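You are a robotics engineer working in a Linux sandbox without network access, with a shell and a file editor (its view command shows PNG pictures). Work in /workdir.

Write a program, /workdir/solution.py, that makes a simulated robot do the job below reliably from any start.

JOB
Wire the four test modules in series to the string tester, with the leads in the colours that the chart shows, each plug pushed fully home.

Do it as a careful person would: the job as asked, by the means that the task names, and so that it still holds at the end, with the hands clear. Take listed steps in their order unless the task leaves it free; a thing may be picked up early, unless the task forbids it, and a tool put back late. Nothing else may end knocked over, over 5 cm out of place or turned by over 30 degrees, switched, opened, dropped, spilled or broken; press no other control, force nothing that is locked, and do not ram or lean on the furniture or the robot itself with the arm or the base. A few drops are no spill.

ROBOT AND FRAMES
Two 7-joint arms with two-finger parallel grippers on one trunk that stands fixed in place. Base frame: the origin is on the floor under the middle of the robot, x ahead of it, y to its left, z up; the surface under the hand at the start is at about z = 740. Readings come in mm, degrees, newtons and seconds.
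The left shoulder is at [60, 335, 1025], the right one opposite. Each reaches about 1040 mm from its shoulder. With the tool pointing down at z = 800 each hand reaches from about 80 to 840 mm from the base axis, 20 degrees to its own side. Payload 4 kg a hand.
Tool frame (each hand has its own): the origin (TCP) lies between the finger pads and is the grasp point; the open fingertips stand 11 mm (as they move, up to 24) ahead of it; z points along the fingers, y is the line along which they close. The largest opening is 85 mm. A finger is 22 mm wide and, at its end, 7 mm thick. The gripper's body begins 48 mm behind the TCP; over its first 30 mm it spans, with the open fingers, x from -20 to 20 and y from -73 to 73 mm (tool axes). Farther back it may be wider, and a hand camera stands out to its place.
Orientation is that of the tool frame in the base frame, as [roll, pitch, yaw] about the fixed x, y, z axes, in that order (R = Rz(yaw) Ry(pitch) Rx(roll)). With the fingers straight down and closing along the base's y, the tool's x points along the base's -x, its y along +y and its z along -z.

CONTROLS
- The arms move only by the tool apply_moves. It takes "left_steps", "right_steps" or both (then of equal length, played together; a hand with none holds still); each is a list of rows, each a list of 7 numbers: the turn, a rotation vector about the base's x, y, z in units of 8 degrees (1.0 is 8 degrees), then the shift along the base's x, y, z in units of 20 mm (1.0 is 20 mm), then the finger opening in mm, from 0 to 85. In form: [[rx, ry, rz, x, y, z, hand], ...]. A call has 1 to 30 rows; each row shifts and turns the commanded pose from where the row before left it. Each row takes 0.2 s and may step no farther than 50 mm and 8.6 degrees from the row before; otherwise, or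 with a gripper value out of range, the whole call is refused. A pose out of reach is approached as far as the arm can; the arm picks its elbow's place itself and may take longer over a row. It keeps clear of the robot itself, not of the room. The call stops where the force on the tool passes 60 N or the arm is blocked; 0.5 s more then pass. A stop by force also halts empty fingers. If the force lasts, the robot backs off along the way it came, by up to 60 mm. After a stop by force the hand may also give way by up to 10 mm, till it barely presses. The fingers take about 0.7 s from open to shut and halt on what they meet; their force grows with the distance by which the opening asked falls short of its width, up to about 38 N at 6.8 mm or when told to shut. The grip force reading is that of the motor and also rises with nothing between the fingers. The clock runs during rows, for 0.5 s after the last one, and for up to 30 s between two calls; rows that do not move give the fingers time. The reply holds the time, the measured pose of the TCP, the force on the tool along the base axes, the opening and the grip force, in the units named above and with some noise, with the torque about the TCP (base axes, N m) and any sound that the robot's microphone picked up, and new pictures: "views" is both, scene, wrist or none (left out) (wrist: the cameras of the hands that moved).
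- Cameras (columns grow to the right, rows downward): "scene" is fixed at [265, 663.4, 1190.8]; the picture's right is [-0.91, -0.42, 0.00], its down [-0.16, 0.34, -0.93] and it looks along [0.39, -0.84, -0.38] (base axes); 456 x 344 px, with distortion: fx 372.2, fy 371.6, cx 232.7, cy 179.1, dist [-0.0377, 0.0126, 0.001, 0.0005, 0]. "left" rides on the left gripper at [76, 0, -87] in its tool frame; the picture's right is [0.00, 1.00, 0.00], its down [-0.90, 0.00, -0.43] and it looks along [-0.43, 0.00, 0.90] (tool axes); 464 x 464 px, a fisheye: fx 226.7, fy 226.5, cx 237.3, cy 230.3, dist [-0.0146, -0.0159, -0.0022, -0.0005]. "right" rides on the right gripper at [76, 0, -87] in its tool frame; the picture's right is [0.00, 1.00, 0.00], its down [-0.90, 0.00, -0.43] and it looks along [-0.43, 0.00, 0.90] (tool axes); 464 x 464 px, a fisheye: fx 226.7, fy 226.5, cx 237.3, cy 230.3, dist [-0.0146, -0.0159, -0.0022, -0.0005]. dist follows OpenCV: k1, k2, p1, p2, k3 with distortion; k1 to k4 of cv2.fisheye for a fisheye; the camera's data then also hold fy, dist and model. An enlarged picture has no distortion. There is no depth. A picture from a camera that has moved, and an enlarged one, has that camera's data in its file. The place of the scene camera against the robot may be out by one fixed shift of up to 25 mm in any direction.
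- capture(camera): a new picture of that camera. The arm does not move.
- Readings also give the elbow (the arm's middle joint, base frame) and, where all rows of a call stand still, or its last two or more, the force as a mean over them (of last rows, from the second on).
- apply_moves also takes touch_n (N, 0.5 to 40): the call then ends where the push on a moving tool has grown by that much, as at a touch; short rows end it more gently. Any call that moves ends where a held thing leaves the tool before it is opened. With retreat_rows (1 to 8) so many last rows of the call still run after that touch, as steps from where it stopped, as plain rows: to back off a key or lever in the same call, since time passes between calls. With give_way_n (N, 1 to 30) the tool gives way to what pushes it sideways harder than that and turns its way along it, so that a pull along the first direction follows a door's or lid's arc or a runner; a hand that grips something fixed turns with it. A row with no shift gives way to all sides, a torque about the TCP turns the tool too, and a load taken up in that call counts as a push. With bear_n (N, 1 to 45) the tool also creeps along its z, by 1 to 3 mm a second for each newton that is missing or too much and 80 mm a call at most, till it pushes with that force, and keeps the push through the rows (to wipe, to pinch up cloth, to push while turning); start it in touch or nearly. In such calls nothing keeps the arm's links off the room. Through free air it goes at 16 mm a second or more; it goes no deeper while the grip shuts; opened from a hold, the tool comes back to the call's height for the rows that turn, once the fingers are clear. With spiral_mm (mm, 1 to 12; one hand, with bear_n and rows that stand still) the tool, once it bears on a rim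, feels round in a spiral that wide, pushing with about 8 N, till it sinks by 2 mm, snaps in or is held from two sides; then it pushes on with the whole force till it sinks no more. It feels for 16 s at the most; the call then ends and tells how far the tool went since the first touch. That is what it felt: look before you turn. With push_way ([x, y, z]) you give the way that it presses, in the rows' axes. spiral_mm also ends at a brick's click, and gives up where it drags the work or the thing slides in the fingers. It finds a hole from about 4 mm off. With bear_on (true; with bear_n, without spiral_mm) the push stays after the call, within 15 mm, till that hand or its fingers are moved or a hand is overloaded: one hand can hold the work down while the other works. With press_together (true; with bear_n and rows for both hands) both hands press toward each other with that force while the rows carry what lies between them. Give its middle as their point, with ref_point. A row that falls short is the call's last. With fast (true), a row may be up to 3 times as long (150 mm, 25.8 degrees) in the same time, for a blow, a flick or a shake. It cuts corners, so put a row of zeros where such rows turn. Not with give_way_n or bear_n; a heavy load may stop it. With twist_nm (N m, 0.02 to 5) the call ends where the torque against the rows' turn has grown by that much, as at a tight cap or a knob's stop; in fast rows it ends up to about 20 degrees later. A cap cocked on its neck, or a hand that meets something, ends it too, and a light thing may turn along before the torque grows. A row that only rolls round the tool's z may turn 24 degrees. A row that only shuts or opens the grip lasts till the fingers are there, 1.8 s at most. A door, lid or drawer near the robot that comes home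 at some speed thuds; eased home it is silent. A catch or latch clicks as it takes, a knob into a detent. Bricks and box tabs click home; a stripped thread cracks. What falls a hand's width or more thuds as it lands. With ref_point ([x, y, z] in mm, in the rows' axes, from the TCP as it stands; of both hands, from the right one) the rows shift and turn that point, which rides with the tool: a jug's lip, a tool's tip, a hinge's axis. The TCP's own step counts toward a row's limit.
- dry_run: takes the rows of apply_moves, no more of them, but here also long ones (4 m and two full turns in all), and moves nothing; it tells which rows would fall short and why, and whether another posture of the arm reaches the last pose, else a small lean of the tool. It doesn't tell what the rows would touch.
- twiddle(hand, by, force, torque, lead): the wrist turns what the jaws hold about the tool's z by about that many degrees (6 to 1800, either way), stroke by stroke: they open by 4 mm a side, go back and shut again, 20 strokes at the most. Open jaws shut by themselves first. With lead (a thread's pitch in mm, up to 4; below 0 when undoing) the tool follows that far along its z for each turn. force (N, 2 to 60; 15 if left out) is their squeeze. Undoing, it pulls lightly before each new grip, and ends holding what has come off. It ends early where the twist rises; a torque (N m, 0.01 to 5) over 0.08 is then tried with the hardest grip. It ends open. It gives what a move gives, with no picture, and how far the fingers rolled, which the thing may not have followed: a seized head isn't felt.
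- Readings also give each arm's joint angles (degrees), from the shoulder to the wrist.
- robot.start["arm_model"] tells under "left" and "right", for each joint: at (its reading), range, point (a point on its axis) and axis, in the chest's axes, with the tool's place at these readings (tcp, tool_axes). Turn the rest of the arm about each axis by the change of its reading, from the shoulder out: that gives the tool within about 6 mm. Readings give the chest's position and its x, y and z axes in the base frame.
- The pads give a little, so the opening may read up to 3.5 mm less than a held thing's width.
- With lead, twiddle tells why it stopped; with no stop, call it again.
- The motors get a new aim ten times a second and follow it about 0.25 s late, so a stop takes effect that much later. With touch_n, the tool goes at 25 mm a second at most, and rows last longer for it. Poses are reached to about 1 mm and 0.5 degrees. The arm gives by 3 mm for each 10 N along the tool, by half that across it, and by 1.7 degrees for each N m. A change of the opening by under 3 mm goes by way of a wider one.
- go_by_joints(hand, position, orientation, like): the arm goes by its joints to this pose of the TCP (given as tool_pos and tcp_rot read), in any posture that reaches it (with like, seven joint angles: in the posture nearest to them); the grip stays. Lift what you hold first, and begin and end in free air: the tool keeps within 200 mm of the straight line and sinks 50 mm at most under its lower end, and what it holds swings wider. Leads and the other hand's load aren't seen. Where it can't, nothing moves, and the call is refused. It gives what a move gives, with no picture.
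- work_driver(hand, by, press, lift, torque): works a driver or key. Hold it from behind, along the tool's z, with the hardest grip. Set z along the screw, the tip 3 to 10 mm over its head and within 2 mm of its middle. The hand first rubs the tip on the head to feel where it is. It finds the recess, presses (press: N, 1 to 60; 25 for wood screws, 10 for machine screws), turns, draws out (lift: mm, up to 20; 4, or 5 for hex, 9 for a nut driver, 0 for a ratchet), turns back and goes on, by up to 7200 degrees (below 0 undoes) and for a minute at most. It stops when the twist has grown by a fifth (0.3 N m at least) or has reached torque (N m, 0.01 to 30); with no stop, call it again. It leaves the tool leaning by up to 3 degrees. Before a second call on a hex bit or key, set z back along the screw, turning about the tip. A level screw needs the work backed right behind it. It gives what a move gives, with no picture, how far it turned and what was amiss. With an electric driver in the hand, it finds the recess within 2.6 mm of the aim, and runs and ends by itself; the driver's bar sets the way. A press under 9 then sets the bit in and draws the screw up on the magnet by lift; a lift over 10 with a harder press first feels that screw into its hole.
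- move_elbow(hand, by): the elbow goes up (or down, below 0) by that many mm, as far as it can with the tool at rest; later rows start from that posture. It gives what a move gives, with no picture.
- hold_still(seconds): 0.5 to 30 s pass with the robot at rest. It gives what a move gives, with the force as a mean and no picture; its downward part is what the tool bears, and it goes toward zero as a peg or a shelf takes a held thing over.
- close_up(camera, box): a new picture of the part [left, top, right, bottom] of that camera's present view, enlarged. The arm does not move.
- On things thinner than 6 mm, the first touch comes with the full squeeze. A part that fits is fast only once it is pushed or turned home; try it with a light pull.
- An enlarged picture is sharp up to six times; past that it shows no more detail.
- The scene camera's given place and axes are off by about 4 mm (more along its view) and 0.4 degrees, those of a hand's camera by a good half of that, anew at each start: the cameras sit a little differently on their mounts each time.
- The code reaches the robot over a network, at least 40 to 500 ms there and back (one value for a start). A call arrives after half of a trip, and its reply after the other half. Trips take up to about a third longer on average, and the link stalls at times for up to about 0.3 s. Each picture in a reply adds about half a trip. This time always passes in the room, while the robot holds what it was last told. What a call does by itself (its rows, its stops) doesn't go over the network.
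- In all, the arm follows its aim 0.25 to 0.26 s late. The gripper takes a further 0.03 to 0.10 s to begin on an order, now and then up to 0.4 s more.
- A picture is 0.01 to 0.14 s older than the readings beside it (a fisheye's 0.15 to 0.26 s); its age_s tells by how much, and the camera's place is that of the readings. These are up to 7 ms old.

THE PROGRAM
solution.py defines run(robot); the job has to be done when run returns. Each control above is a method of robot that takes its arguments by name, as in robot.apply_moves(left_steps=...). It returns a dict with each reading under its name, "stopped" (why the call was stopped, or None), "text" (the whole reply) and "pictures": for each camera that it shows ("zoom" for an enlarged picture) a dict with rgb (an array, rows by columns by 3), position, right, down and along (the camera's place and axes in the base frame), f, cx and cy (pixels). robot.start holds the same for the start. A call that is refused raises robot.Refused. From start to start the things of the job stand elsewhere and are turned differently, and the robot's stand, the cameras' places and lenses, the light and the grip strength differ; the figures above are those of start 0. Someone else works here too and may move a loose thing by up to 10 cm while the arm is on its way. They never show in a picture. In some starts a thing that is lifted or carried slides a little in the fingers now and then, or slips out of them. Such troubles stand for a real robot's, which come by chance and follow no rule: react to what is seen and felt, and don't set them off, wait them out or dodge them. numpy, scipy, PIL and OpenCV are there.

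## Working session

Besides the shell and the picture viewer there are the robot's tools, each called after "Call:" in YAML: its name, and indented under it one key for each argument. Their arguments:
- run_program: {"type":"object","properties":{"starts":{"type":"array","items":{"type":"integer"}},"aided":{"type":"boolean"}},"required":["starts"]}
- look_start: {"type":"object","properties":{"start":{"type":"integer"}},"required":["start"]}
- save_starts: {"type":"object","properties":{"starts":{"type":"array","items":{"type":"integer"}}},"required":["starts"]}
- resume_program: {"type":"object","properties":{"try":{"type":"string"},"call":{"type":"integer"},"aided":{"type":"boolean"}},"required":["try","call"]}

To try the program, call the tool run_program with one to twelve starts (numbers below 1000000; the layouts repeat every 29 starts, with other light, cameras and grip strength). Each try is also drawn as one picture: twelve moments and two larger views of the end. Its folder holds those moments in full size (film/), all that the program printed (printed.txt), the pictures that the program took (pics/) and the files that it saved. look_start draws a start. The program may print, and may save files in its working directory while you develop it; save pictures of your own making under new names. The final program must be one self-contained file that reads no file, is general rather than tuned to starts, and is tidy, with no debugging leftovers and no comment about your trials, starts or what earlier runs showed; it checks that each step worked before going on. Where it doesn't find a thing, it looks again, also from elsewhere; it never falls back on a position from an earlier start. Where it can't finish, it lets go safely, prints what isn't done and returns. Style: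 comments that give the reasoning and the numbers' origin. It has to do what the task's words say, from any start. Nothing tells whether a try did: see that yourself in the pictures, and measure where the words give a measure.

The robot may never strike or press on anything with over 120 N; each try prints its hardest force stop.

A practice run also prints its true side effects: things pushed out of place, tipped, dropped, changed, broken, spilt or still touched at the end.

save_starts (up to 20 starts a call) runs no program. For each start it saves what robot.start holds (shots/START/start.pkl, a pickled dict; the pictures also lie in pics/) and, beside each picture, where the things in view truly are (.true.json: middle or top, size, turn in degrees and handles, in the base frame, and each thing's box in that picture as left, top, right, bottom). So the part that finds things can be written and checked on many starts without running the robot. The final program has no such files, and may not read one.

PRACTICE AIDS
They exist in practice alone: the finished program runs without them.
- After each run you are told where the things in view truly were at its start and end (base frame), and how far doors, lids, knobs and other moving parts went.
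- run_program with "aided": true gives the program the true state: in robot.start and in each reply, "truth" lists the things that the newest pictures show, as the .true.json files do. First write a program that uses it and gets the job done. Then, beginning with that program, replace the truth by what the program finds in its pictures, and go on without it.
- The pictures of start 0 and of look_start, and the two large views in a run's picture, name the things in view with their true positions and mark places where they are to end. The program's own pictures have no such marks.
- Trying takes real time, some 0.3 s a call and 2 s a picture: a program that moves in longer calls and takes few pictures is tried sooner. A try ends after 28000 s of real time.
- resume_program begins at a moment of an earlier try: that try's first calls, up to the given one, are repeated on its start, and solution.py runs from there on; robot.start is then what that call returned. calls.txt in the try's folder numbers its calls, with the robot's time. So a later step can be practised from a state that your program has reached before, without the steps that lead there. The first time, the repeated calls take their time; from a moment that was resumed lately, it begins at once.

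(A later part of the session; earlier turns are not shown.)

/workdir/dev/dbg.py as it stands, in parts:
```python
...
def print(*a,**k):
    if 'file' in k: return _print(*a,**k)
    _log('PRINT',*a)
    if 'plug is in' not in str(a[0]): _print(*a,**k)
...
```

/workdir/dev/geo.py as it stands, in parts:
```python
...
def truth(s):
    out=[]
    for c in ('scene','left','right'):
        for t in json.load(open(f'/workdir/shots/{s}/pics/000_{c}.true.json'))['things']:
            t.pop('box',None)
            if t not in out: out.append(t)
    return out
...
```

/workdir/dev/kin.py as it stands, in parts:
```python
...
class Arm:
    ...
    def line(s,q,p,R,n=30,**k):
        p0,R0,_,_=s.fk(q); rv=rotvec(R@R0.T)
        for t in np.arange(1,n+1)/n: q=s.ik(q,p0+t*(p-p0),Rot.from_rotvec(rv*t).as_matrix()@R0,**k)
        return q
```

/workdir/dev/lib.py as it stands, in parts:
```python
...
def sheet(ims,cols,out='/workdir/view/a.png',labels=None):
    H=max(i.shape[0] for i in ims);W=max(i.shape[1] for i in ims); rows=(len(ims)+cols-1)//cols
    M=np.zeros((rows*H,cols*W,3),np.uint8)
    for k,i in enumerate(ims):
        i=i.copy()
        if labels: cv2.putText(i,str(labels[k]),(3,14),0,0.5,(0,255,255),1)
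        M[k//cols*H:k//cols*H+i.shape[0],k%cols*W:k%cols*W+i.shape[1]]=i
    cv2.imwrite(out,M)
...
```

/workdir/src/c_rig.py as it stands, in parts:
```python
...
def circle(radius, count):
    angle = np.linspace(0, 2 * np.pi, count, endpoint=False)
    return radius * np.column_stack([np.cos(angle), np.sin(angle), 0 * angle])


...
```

View /workdir/view/a.png

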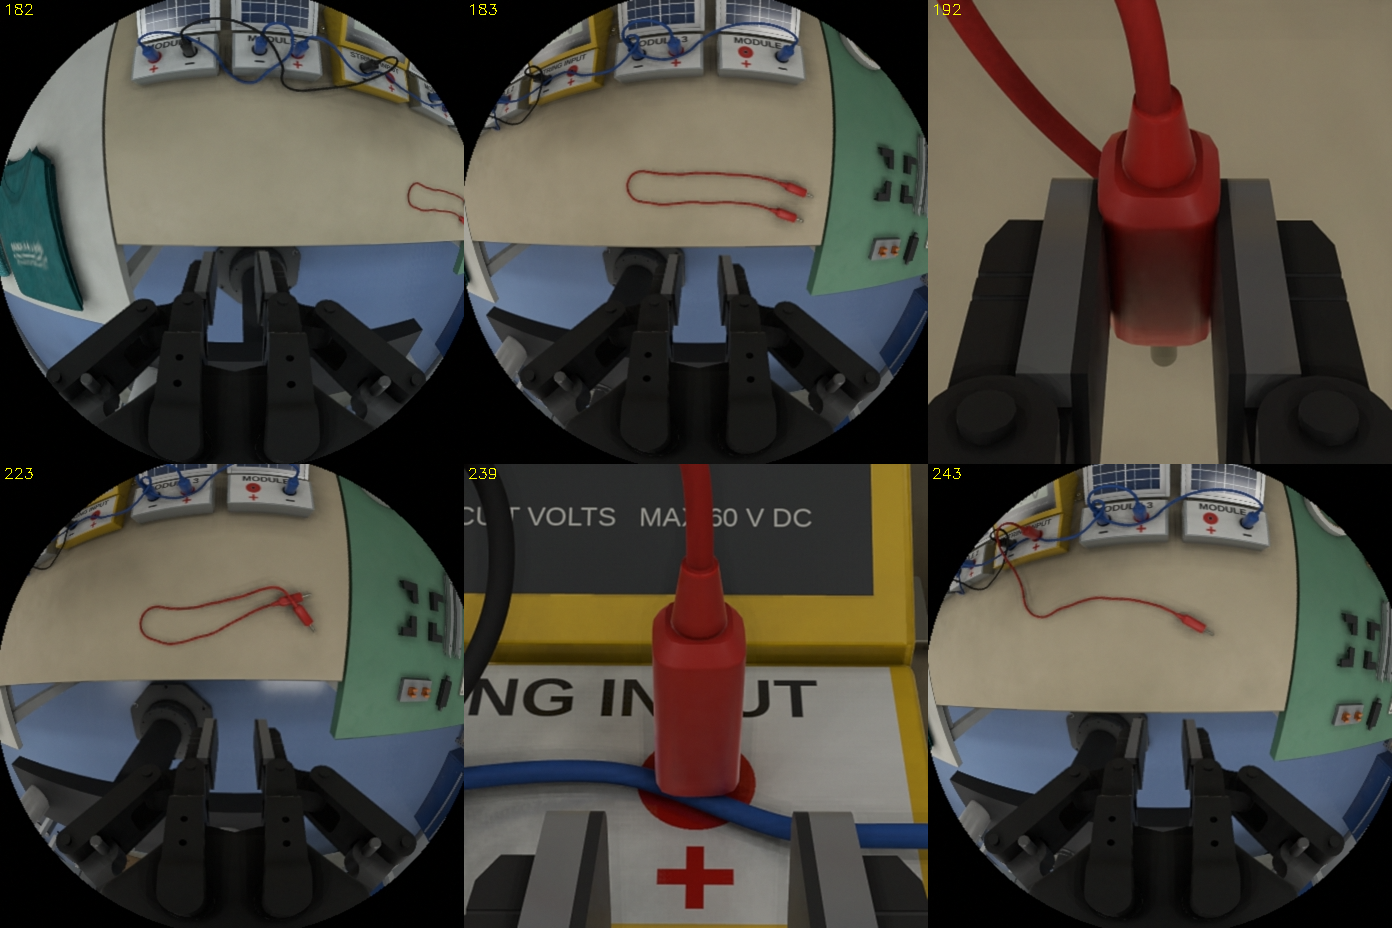

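```bash
cd /workdir && for r in 012_start3 012_start12 012_start7; do echo == $r; grep -E "NEXT|plan |ASIDE|PRINT|push " runs/$r/dbg.txt | cut -c1-170 | sed 's/err\[[^]]*\]//g' | tail -42; done
```

```text
== 012_start3
[ 24    46s    55r]   plan module 2 - left 78 -20 [618. 209. 768. 291.  12.] 
[ 35    68s    89r]   push True off [-0.7   0.28 -0.42] tilt [ 1.18 -0.64] F [1.4, 0.5, 0.8] w 14.0 SNAP
[ 41    74s    98r] NEXT blue[570.3 192.8 747.3] b123 p0 s0.94  module 1 + clutter 0.00
[ 42    74s   100r]   plan module 1 + left 66 0 [574. 184. 768. 303.  24.] 
[ 53    96s   129r]   push True off [-0.02  0.25 -0.53] tilt [ 1.81 -0.48] F [1.3, -0.1, -0.5] w 13.6 SNAP
[ 59   103s   140r] NEXT black[531.3 194.7 747.3] b93 p0 s0.90  tester - clutter 0.00
[ 60   103s   142r]   plan tester - left 66 0 [531. 184. 768. 273.  24.] repose
[ 72   132s   179r]   push True off [-0.44  0.2  -0.51] tilt [ 1.13 -0.21] F [0.1, -0.8, 0.3] w 14.1 SNAP
[ 79   141s   191r] NEXT black[490.  189.9 747.3] b116 p0 s0.80  module 1 - clutter 0.00
[ 80   141s   192r]   plan module 1 - left 66 0 [492. 182. 768. 296.  24.] repose
[ 92   165s   234r]   push True off [-0.24  0.16 -0.78] tilt [ 1.42 -0.38] F [0.1, -0.4, 0.6] w 14.1 SNAP
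[ 98   171s   247r] NEXT blue[ 535.9 -369.5  747.3] b-73 p0 s0.94  module 3 + clutter 0.05
[ 99   171s   249r]   plan module 3 + right 66 0 [ 532. -360.  768.  467.   24.] repose
[110   197s   289r]   push True off [ 0.16 -0.19 -0.22] tilt [ 1.9  -0.17] F [-0.5, 0.1, 1.3] w 14.0 SNAP
[116   203s   300r] NEXT blue[ 525.4 -342.4  747.3] b-135 p0 s0.95  module 4 - clutter 0.00
[117   203s   302r]   plan module 4 - right 66 0 [ 532. -336.  768.  406.   24.] 
[127   224s   336r]   push True off [ 0.36  0.35 -0.81] tilt [ 1.37 -0.59] F [0.5, 0.1, 1.2] w 15.5 SNAP
[133   231s   346r] NEXT red[ 568.9 -248.7  747.3] b-100 p0 s0.96  tester + clutter 0.05
[134   231s   348r]   plan tester + right 66 20 [ 570. -240.  768.  440.   24.] 
[146   255s   386r]   push True off [ 0.28 -0.41 -0.56] tilt [1.54 0.52] F [0.2, 0.4, 0.9] w 14.3 SNAP
[153   263s   397r] NEXT red[ 533.4 -220.5  747.3] b-137 p0 s0.98  module 4 + clutter 0.00
[154   263s   398r]   plan module 4 + right 66 0 [ 540. -214.  768.  404.   24.] 
[166   286s   435r]   push True off [-0.3  -0.32 -0.76] tilt [1.54 0.43] F [1.4, -0.1, -0.4] w 14.1 SNAP
[173   294s   449r] NEXT blue[597.4 -67.4 747.3] b87 p0 s0.90  module 3 - clutter 0.00
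[174   294s   451r]   plan module 3 - right 66 0 [596. -79. 770. 267.  24.] 
[185   316s   492r]   push True off [ 0.69 -0.23 -0.58] tilt [ 1.42 -0.07] F [-0.3, -0.1, 0.6] w 13.7 SNAP
[192   325s   506r] NEXT blue[653.2 -72.  747.3] b99 p0 s0.82  module 2 + clutter 0.74
[193   325s   509r]   plan module 2 + NONE blue[652.9 -74.  747.3] b98 p0 s0.83 
[193   325s   509r] PRINT trying again: the blue plug lies where no hand can take it
[197   330s   515r] NEXT blue[652.7 -71.4 747.3] b99 p0 s0.83  module 2 + clutter 0.54
[198   330s   518r]   plan module 2 + NONE blue[649.5 -75.1 755.3] b78 p-31 s0.84 
[207   351s   548r]   ASIDE blue[649.5 -75.1 755.3] b78 p-31 s0.84  -> blue[ 596.5 -128.2  747.3] b90 p0 s0.00 
[211   354s   554r] NEXT blue[653.  -73.  747.3] b100 p0 s0.86  module 2 + clutter 0.47
[212   354s   556r]   plan module 2 + NONE blue[653.2 -74.7 747.3] b100 p-0 s0.85 
[212   354s   556r] PRINT trying again: the blue plug lies where no hand can take it
[216   360s   563r] NEXT blue[653.  -73.  747.3] b100 p0 s0.84  module 2 + clutter 0.55
[217   360s   565r] PRINT trying again: the blue plug lies where no hand can take it
[221   364s   572r] NEXT blue[652.9 -71.8 747.3] b100 p0 s0.82  module 2 + clutter 0.48
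[222   364s   575r]   plan module 2 + right 66 0 [ 635. -100.  813.  257.   -8.] repose
[228   384s   593r] PRINT trying again: the plug is no longer where it was seen
[232   389s   599r] NEXT blue[653.3 -73.6 747.3] b101 p0 s0.85  module 2 + clutter 0.46
[233   389s   602r] PRINT trying again: the blue plug lies where no hand can take it
== 012_start12
[158   249s   439r]   plan module 3 - NONE blue[629.4   1.7 747. ] b84 p0 s1.00 
[159   249s   441r]   plan module 3 - NONE blue[606.    2.2 747. ] b75 p0 s0.95 
[159   249s   441r]   plan module 2 + NONE blue[629.4   1.7 747. ] b84 p0 s1.00 
[159   249s   441r]   plan module 2 + NONE blue[606.    2.2 747. ] b75 p0 s0.95 
[167   267s   458r]   ASIDE blue[588.6 214.3 747. ] b98 p-0 s0.90  -> blue[588.6 289.3 747.1] b90 p0 s0.00 
[171   270s   463r] NEXT blue[590.  285.3 747.1] b90 p0 s0.91  module 2 - clutter 0.00
[172   270s   464r]   plan module 2 - left 66 -20 [590. 275. 770. 271.  24.] 
[182   290s   505r]   push True off [ 0.23 -0.   -0.2 ] tilt [ 1.69 -0.72] F [1.0, -0.2, -0.4] w 13.9 SNAP
[189   298s   518r] NEXT blue[589.7 207.2 747.1] b114 p0 s1.00  module 1 + clutter 0.00
[190   298s   519r]   plan module 1 + left 66 0 [593. 198. 768. 294.  24.] 
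[200   331s   592r]   push True off [ 0.4   0.09 -2.2 ] tilt [ 1.54 -0.15] F [0.7, 0.0, 0.7] w 14.0 SNAP
[206   338s   604r] NEXT blue[617.3   9.6 747.1] b75 p0 s0.70  module 3 - clutter 0.51
[207   338s   607r]   plan module 3 - NONE blue[615.5   8.5 747.1] b76 p0 s0.84 
[208   338s   610r]   plan module 3 - NONE blue[629.8   1.1 747. ] b83 p0 s0.82 
[208   338s   610r]   plan module 2 + NONE blue[615.5   8.5 747.1] b76 p0 s0.84 
[208   338s   610r]   plan module 2 + NONE blue[629.8   1.1 747. ] b83 p0 s0.82 
[217   358s   633r]   ASIDE blue[615.5   8.5 747.1] b76 p0 s0.84  -> blue[573.9  25.8 747.1] b90 p0 s0.00 
[221   361s   639r] NEXT blue[574.8  24.5 747.1] b90 p0 s0.88  module 3 - clutter 0.05
[222   361s   641r]   plan module 3 - right 66 0 [574.  15. 768. 270.  24.] 
[234   384s   693r]   push False off [-0.5  -0.11  2.18] tilt [1.34 0.7 ] F [0.5, 0.1, 0.6] w 14.0 
[240   394s   734r]   push False off [ 0.53 -0.01  2.1 ] tilt [1.75 0.44] F [0.2, -0.5, 1.7] w 14.0 
[245   418s   826r]   push False off [-0.27 -0.44  1.26] tilt [0.57 0.45] F [-1.4, 0.4, 9.8] w 14.0 
[251   436s   891r]   push False off [ 0.02 -0.18  1.71] tilt [-0.49  0.98] F [0.7, 0.3, 1.0] w 14.0 
[256   450s   921r] PRINT trying again: the plug did not snap in
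[260   454s   928r] NEXT blue[583.   14.7 747.1] b134 p0 s0.94  module 3 - clutter 0.00
[261   454s   930r]   plan module 3 - right 78 0 [587.  10. 770. 314.  12.] repose
[274   479s   983r]   push False off [ 1.31 -0.22  1.55] tilt [1.78 1.55] F [0.3, -0.5, 0.1] w 14.6 
[280   490s  1016r]   push True off [ 0.48 -0.1  -0.79] tilt [1.04 0.74] F [1.5, -0.8, 0.6] w 14.6 SNAP
[287   499s  1037r] NEXT blue[657.4 -48.3 747.1] b92 p0 s0.86  module 2 + clutter 0.05
[288   499s  1038r]   plan module 2 + NONE blue[657.1 -49.5 747. ] b93 p0 s1.00 
[288   499s  1038r] PRINT trying again: the blue plug lies where no hand can take it
[292   503s  1043r] NEXT blue[656.6 -47.3 747.1] b93 p0 s0.83  module 2 + clutter 0.10
[293   503s  1044r]   plan module 2 + NONE blue[657.  -49.1 747. ] b93 p0 s0.99 
[293   503s  1044r] PRINT trying again: the blue plug lies where no hand can take it
[297   507s  1050r] NEXT blue[657.2 -48.6 747.1] b93 p0 s0.89  module 2 + clutter 0.00
[298   507s  1051r] PRINT trying again: the blue plug lies where no hand can take it
[302   511s  1057r] NEXT blue[657.4 -47.  747.1] b92 p0 s0.86  module 2 + clutter 0.00
[303   511s  1058r] PRINT trying again: the blue plug lies where no hand can take it
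[307   515s  1063r] NEXT blue[656.8 -46.7 747.1] b92 p0 s0.83  module 2 + clutter 0.10
[308   515s  1065r] PRINT trying again: the blue plug lies where no hand can take it
[312   520s  1071r] NEXT blue[657.3 -48.3 747.1] b93 p0 s0.89  module 2 + clutter 0.00
[313   520s  1073r] PRINT trying again: the blue plug lies where no hand can take it
== 012_start7
[ 97   190s   265r]   plan tester + right 66 0 [ 537. -270.  768.  470.   24.] repose
[110   223s   317r]   push True off [-0.09  0.    0.04] tilt [1.59 0.03] F [0.2, -0.1, 0.9] w 13.9 SNAP
[117   233s   332r] NEXT red[ 501.5 -284.3  747.1] b-121 p0 s1.03  module 4 + clutter 0.00
[118   233s   334r]   plan module 4 + right 66 0 [ 506. -277.  768.  420.   24.] repose
[130   261s   386r]   push True off [ 0.81  0.08 -0.05] tilt [ 2.35 -0.89] F [1.1, 0.1, 0.2] w 13.9 SNAP
[136   269s   402r] NEXT black[541.1 155.8 747.1] b63 p0 s0.89  tester - clutter 0.00
[137   269s   404r]   plan tester - left 66 0 [536. 146. 770. 242.  24.] repose
[148   309s   469r]   push True off [-0.11 -0.23 -2.1 ] tilt [1.63 0.67] F [0.2, -0.9, 0.3] w 13.8 SNAP
[155   319s   483r] NEXT black[504.  172.3 747.1] b124 p0 s0.88  module 1 - clutter 0.00
[156   319s   485r]   plan module 1 - left 66 0 [508. 163. 768. 305.  24.] repose
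[168   346s   526r]   push True off [ 0.46  0.29 -0.35] tilt [1.49 0.51] F [0.7, 0.4, 0.8] w 14.0 SNAP
[174   353s   541r] NEXT blue[ 672.7 -148.4  747.1] b98 p0 s0.82  module 3 - clutter 0.33
[175   353s   543r]   plan module 3 - NONE blue[ 672.4 -150.8  747.1] b98 p-0 s0.94 
[176   353s   544r]   plan module 3 - right 54 0 [ 655. -184.  770.  260.   36.] 
[181   369s   556r] PRINT trying again: there is no room for the fingers
[185   372s   562r] NEXT blue[ 672.2 -148.1  747.1] b96 p0 s0.81  module 3 - clutter 0.30
[186   372s   564r]   plan module 3 - NONE blue[ 672.1 -150.7  747.1] b98 p-0 s0.92 
[186   372s   564r]   plan module 2 + NONE blue[ 672.1 -150.7  747.1] b98 p-0 s0.92 
[187   372s   567r]   plan module 3 - right 54 0 [ 654. -184.  770.  260.   36.] 
[191   386s   577r] PRINT trying again: there is no room for the fingers
[195   390s   584r] NEXT blue[ 672.6 -149.1  747.1] b98 p0 s0.82  module 3 - clutter 0.24
[196   390s   586r]   plan module 3 - NONE blue[ 672.4 -150.4  747.1] b98 p0 s1.00 
[196   390s   586r]   plan module 2 + NONE blue[ 672.4 -150.4  747.1] b98 p0 s1.00 
[206   412s   613r]   ASIDE blue[ 672.4 -150.4  747.1] b98 p0 s1.00  -> blue[619.4 -97.4 747.1] b90 p0 s0.00 
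[209   415s   619r] NEXT blue[643.3 -96.  747.1] b77 p0 s0.84  module 3 - clutter 0.48
[210   415s   621r]   plan module 3 - NONE blue[641.8 -99.6 747.1] b77 p-0 s1.00 
[211   415s   623r]   plan module 3 - NONE blue[621.7 -95.5 747.1] b92 p-0 s1.00 
[211   415s   623r]   plan module 2 + NONE blue[641.8 -99.6 747.1] b77 p-0 s1.00 
[211   415s   623r]   plan module 2 + NONE blue[621.7 -95.5 747.1] b92 p-0 s1.00 
[220   437s   655r]   ASIDE blue[641.8 -99.6 747.1] b77 p-0 s1.00  -> blue[588.7 -46.6 747.1] b90 p0 s0.00 
[224   441s   663r] NEXT blue[594.1 -44.6 747.1] b90 p0 s0.84  module 3 - clutter 0.12
[225   441s   665r]   plan module 3 - NONE blue[593.5 -47.4 747.1] b91 p0 s1.00 
[226   441s   666r]   plan module 3 - NONE blue[564.1 -49.1 747.1] b111 p0 s1.00 
[226   441s   667r]   plan module 2 + NONE blue[593.5 -47.4 747.1] b91 p0 s1.00 
[226   441s   667r]   plan module 2 + NONE blue[564.1 -49.1 747.1] b111 p0 s1.00 
[235   464s   689r]   ASIDE blue[593.5 -47.4 747.1] b91 p0 s1.00  -> blue[646.5   5.6 747.1] b90 p0 s0.00 
[239   468s   696r] NEXT blue[647.9   7.3 747.1] b89 p0 s0.84  module 3 - clutter 0.00
[240   468s   698r]   plan module 3 - right 66 0 [646.  -5. 770. 269.  24.] repose
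[251   495s   752r]   push True off [ 0.31 -0.02 -0.26] tilt [1.25 1.32] F [0.9, 1.4, 0.5] w 14.1 SNAP
[258   505s   772r] NEXT blue[ 620.8 -119.9  747.1] b133 p0 s0.99  module 2 + clutter 0.00
[259   505s   774r]   plan module 2 + right 66 0 [ 627. -128.  770.  314.   24.] repose
[272   536s   831r]   push True off [ 1.    0.53 -0.85] tilt [1.29 0.59] F [-0.6, -0.5, 0.0] w 15.6 SNAP
```

```bash
cd /workdir/dev && cat > t21.py <<'E'
from lib import *
import sys
# args: cols scale run:n,n run:n,...   (nearest picture at or before n)
ims=[];lab=[]
for a in sys.argv[3:]:
    run,ns=a.split(':')
    have=sorted(int(f[-7:-4]) for f in glob.glob(f'/workdir/runs/{run}/p[0-9][0-9][0-9].png'))
    for n in ns.split(','):
        n=max(h for h in have if h<=int(n))
        i=cv2.imread(f'/workdir/runs/{run}/p{n:03d}.png'); sc=float(sys.argv[2])
        ims.append(cv2.resize(i,None,fx=sc,fy=sc,interpolation=cv2.INTER_AREA if sc<1 else cv2.INTER_CUBIC)); lab.append(f'{run[4:]}:{n}')
sheet(ims,int(sys.argv[1]),labels=lab)
E
python3 t21.py 4 0.85 012_start12:23,158,206,221,283,287 012_start3:173,192,193 012_start7:174,209,224
```

```text
(no output)
```

View /workdir/view/a.png

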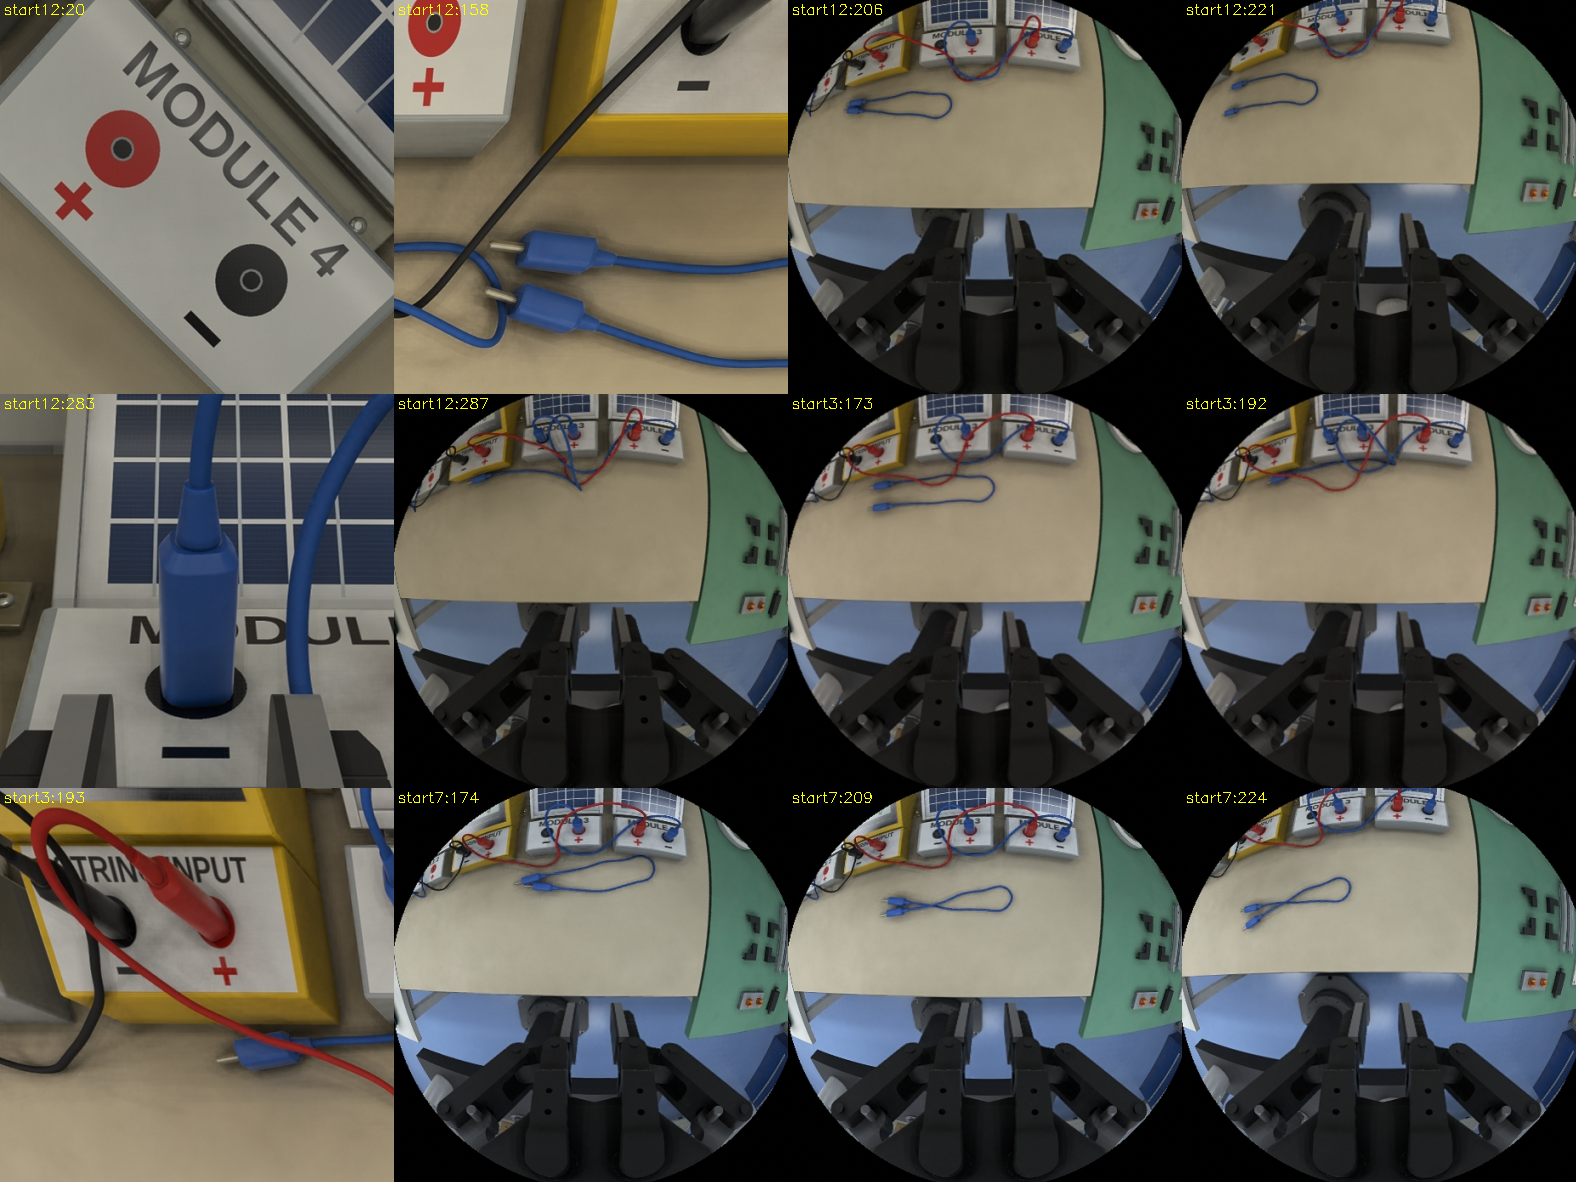

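```bash
cd /workdir/dev && ls ../shots | tr '\n' ' '; cat geo.py | head -30; cat t16.py; cat > t22.py <<'E'
from lib import *
for s in range(29):
    try: T=truth(s)
    except Exception as e: print(s,e); continue
    T=T if isinstance(T,list) else list(T.values())
    print(s,[ (t['name'][:14],t.get('centre')) for t in T][:3]); break
E
python3 t22.py
```

```text
0 1 10 11 12 13 14 15 16 17 18 19 2 20 21 22 23 24 25 26 27 28 3 4 5 6 7 8 9 import numpy as np,cv2,json,pickle
def load(s): return pickle.load(open(f'/workdir/shots/{s}/start.pkl','rb'))
def truth(s):
    out=[]
    for c in ('scene','left','right'):
        for t in json.load(open(f'/workdir/shots/{s}/pics/000_{c}.true.json'))['things']:
            t.pop('box',None)
            if t not in out: out.append(t)
    return out
def loadpic(path):
    p=json.load(open(path[:-4]+'.json'))
    p={k:(np.array(v) if isinstance(v,list) else v) for k,v in p.items()}
    p['rgb']=cv2.imread(path)[:,:,::-1].copy()
    return p
def project(p,P):
    d=np.asarray(P,float)-p['position']
    x,y,z=d@p['right'],d@p['down'],d@p['along']
    fy=p.get('fy',p['f'])
    if p.get('model')=='fisheye':
        r=np.hypot(x,y)+1e-9; th=np.arctan2(r,z); k=p['dist']; t2=th*th
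        s=th*(1+t2*(k[0]+t2*(k[1]+t2*(k[2]+t2*k[3]))))/r
        u,v=x*s,y*s
    else:
        u,v=x/z,y/z
        if p.get('model')=='radial':
            k=p['dist']; r2=u*u+v*v; g=1+r2*(k[0]+r2*(k[1]+r2*k[4]))
            u,v=u*g+2*k[2]*u*v+k[3]*(r2+2*u*u), v*g+k[2]*(r2+2*v*v)+2*k[3]*u*v
    return np.stack([p['cx']+p['f']*u,p['cy']+fy*v],-1)
def topdown(p,z,x0=330,x1=900,y0=-550,y1=550,res=1.0):
    xs=np.arange(x1,x0,-res); ys=np.arange(y1,y0,-res)
from lib import *
import time
exec(open('/workdir/src/e_job.py').read())
class R: pass
def mkjob(X,Y,full):
    r=R(); r.start=load(0); j=Job(r); row=Pose([X,Y,776],np.eye(3)); j.rig=Rig(row,np.array([1,0,0,1,0,1,0,1,1,0.]))
    for h in j.hands:
        h.stance=post(row,h); h.aim=h.pose=pose_of(h.stance)
        q=np.radians([[-11,21,-38,101,20,56,-35]]) if h.side=='right' else np.radians([[11,21,38,101,-20,56,35]])
        h.posture=h.chain.reach(q,h.aim,20)[0][0]
    if full: j.rig.seated={k:'blue' for k in j.rig.sockets}
    return j
if __name__=='__main__':
    j=mkjob(748,-105,False); j.rig.seated={k:'blue' for k in ('module 3 -','module 2 +','module 2 -','module 1 +')}
    print(np.degrees(j.hands[0].chain.limits).T)
    p=Plug('blue',Pose([634.2,-266.5,746.5],frame_along(pitched(-111,0))),1); j.loose=[p,Plug('blue',Pose([595,-246,746.5],frame_along(pitched(-120,0))),1)]
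    for angle,hand,skew in itertools.product((66,78,54),j.hands[1:],(0,20,-20)):
        for bite in (4.5,2.5):
            pl=Plan(j.rig,hand,p,'module 3 +',angle,bite,360,-skew*hand.outward)
            others=[j.loose[1]]
            print(angle,skew,bite,'clear %.1f'%j.rig.clearance(between([pl.look,pl.grasp],20),others),'room %.0f'%hand.best_posture(pl.route())[0])
0 [('black tester l', [512.0, -32.0, 743.0]), ('black banana p', [472.0, 101.0, 747.0]), ('black banana p', [512.0, 114.0, 747.0])]
```

```bash
cd /workdir/dev && cat > t22.py <<'E'
from lib import *
ims=[]
for s in range(29):
    T=truth(s)
    im=np.full((150,400,3),200,np.uint8)
    te=[t for t in T if 'tester' in t['name'] and 'lead' not in t['name']]
    if s==0: print([(t['name'],t.get('centre') or t.get('top')) for t in T if 'plug' not in t['name']])
    c=np.array(te[0].get('centre') or te[0].get('top'))
    X=698 if c[0]<760 else 748
    f=lambda p:(int(200-(p[1]-c[1])/2.5),int(20+(X-p[0])/2.5))
    cv2.rectangle(im,f((X+30,c[1]+360)),f((X-30,c[1]-360)),(255,255,255),-1)
    cur=None
    for t in T:
        col={'blu':(255,0,0),'bla':(0,0,0),'red':(0,0,255)}.get(t['name'][:3])
        if col is None: continue
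        if 'lead' in t['name']: cur=t['centre']
        elif 'plug' in t['name']:
            cv2.circle(im,f(t['centre']),3,col,-1)
            if cur: cv2.line(im,f(t['centre']),f(cur),col,1)
    cv2.putText(im,f'{s} X{X} Y{c[1]:.0f}',(2,146),0,0.4,(0,90,0),1)
    ims.append(im)
sheet(ims,4)
E
python3 t22.py
```

```text
[('black tester lead', [512.0, -32.0, 743.0]), ('red tester lead', [412.0, -195.0, 739.0]), ('blue link lead', [556.0, 76.0, 743.0]), ('blue link lead', [598.0, -185.0, 743.0]), ('blue link lead', [643.0, -289.0, 757.0])]Traceback (most recent call last):
  File "/workdir/dev/t22.py", line 8, in <module>
    c=np.array(te[0].get('centre') or te[0].get('top'))
               ~~^^^
IndexError: list index out of range
```

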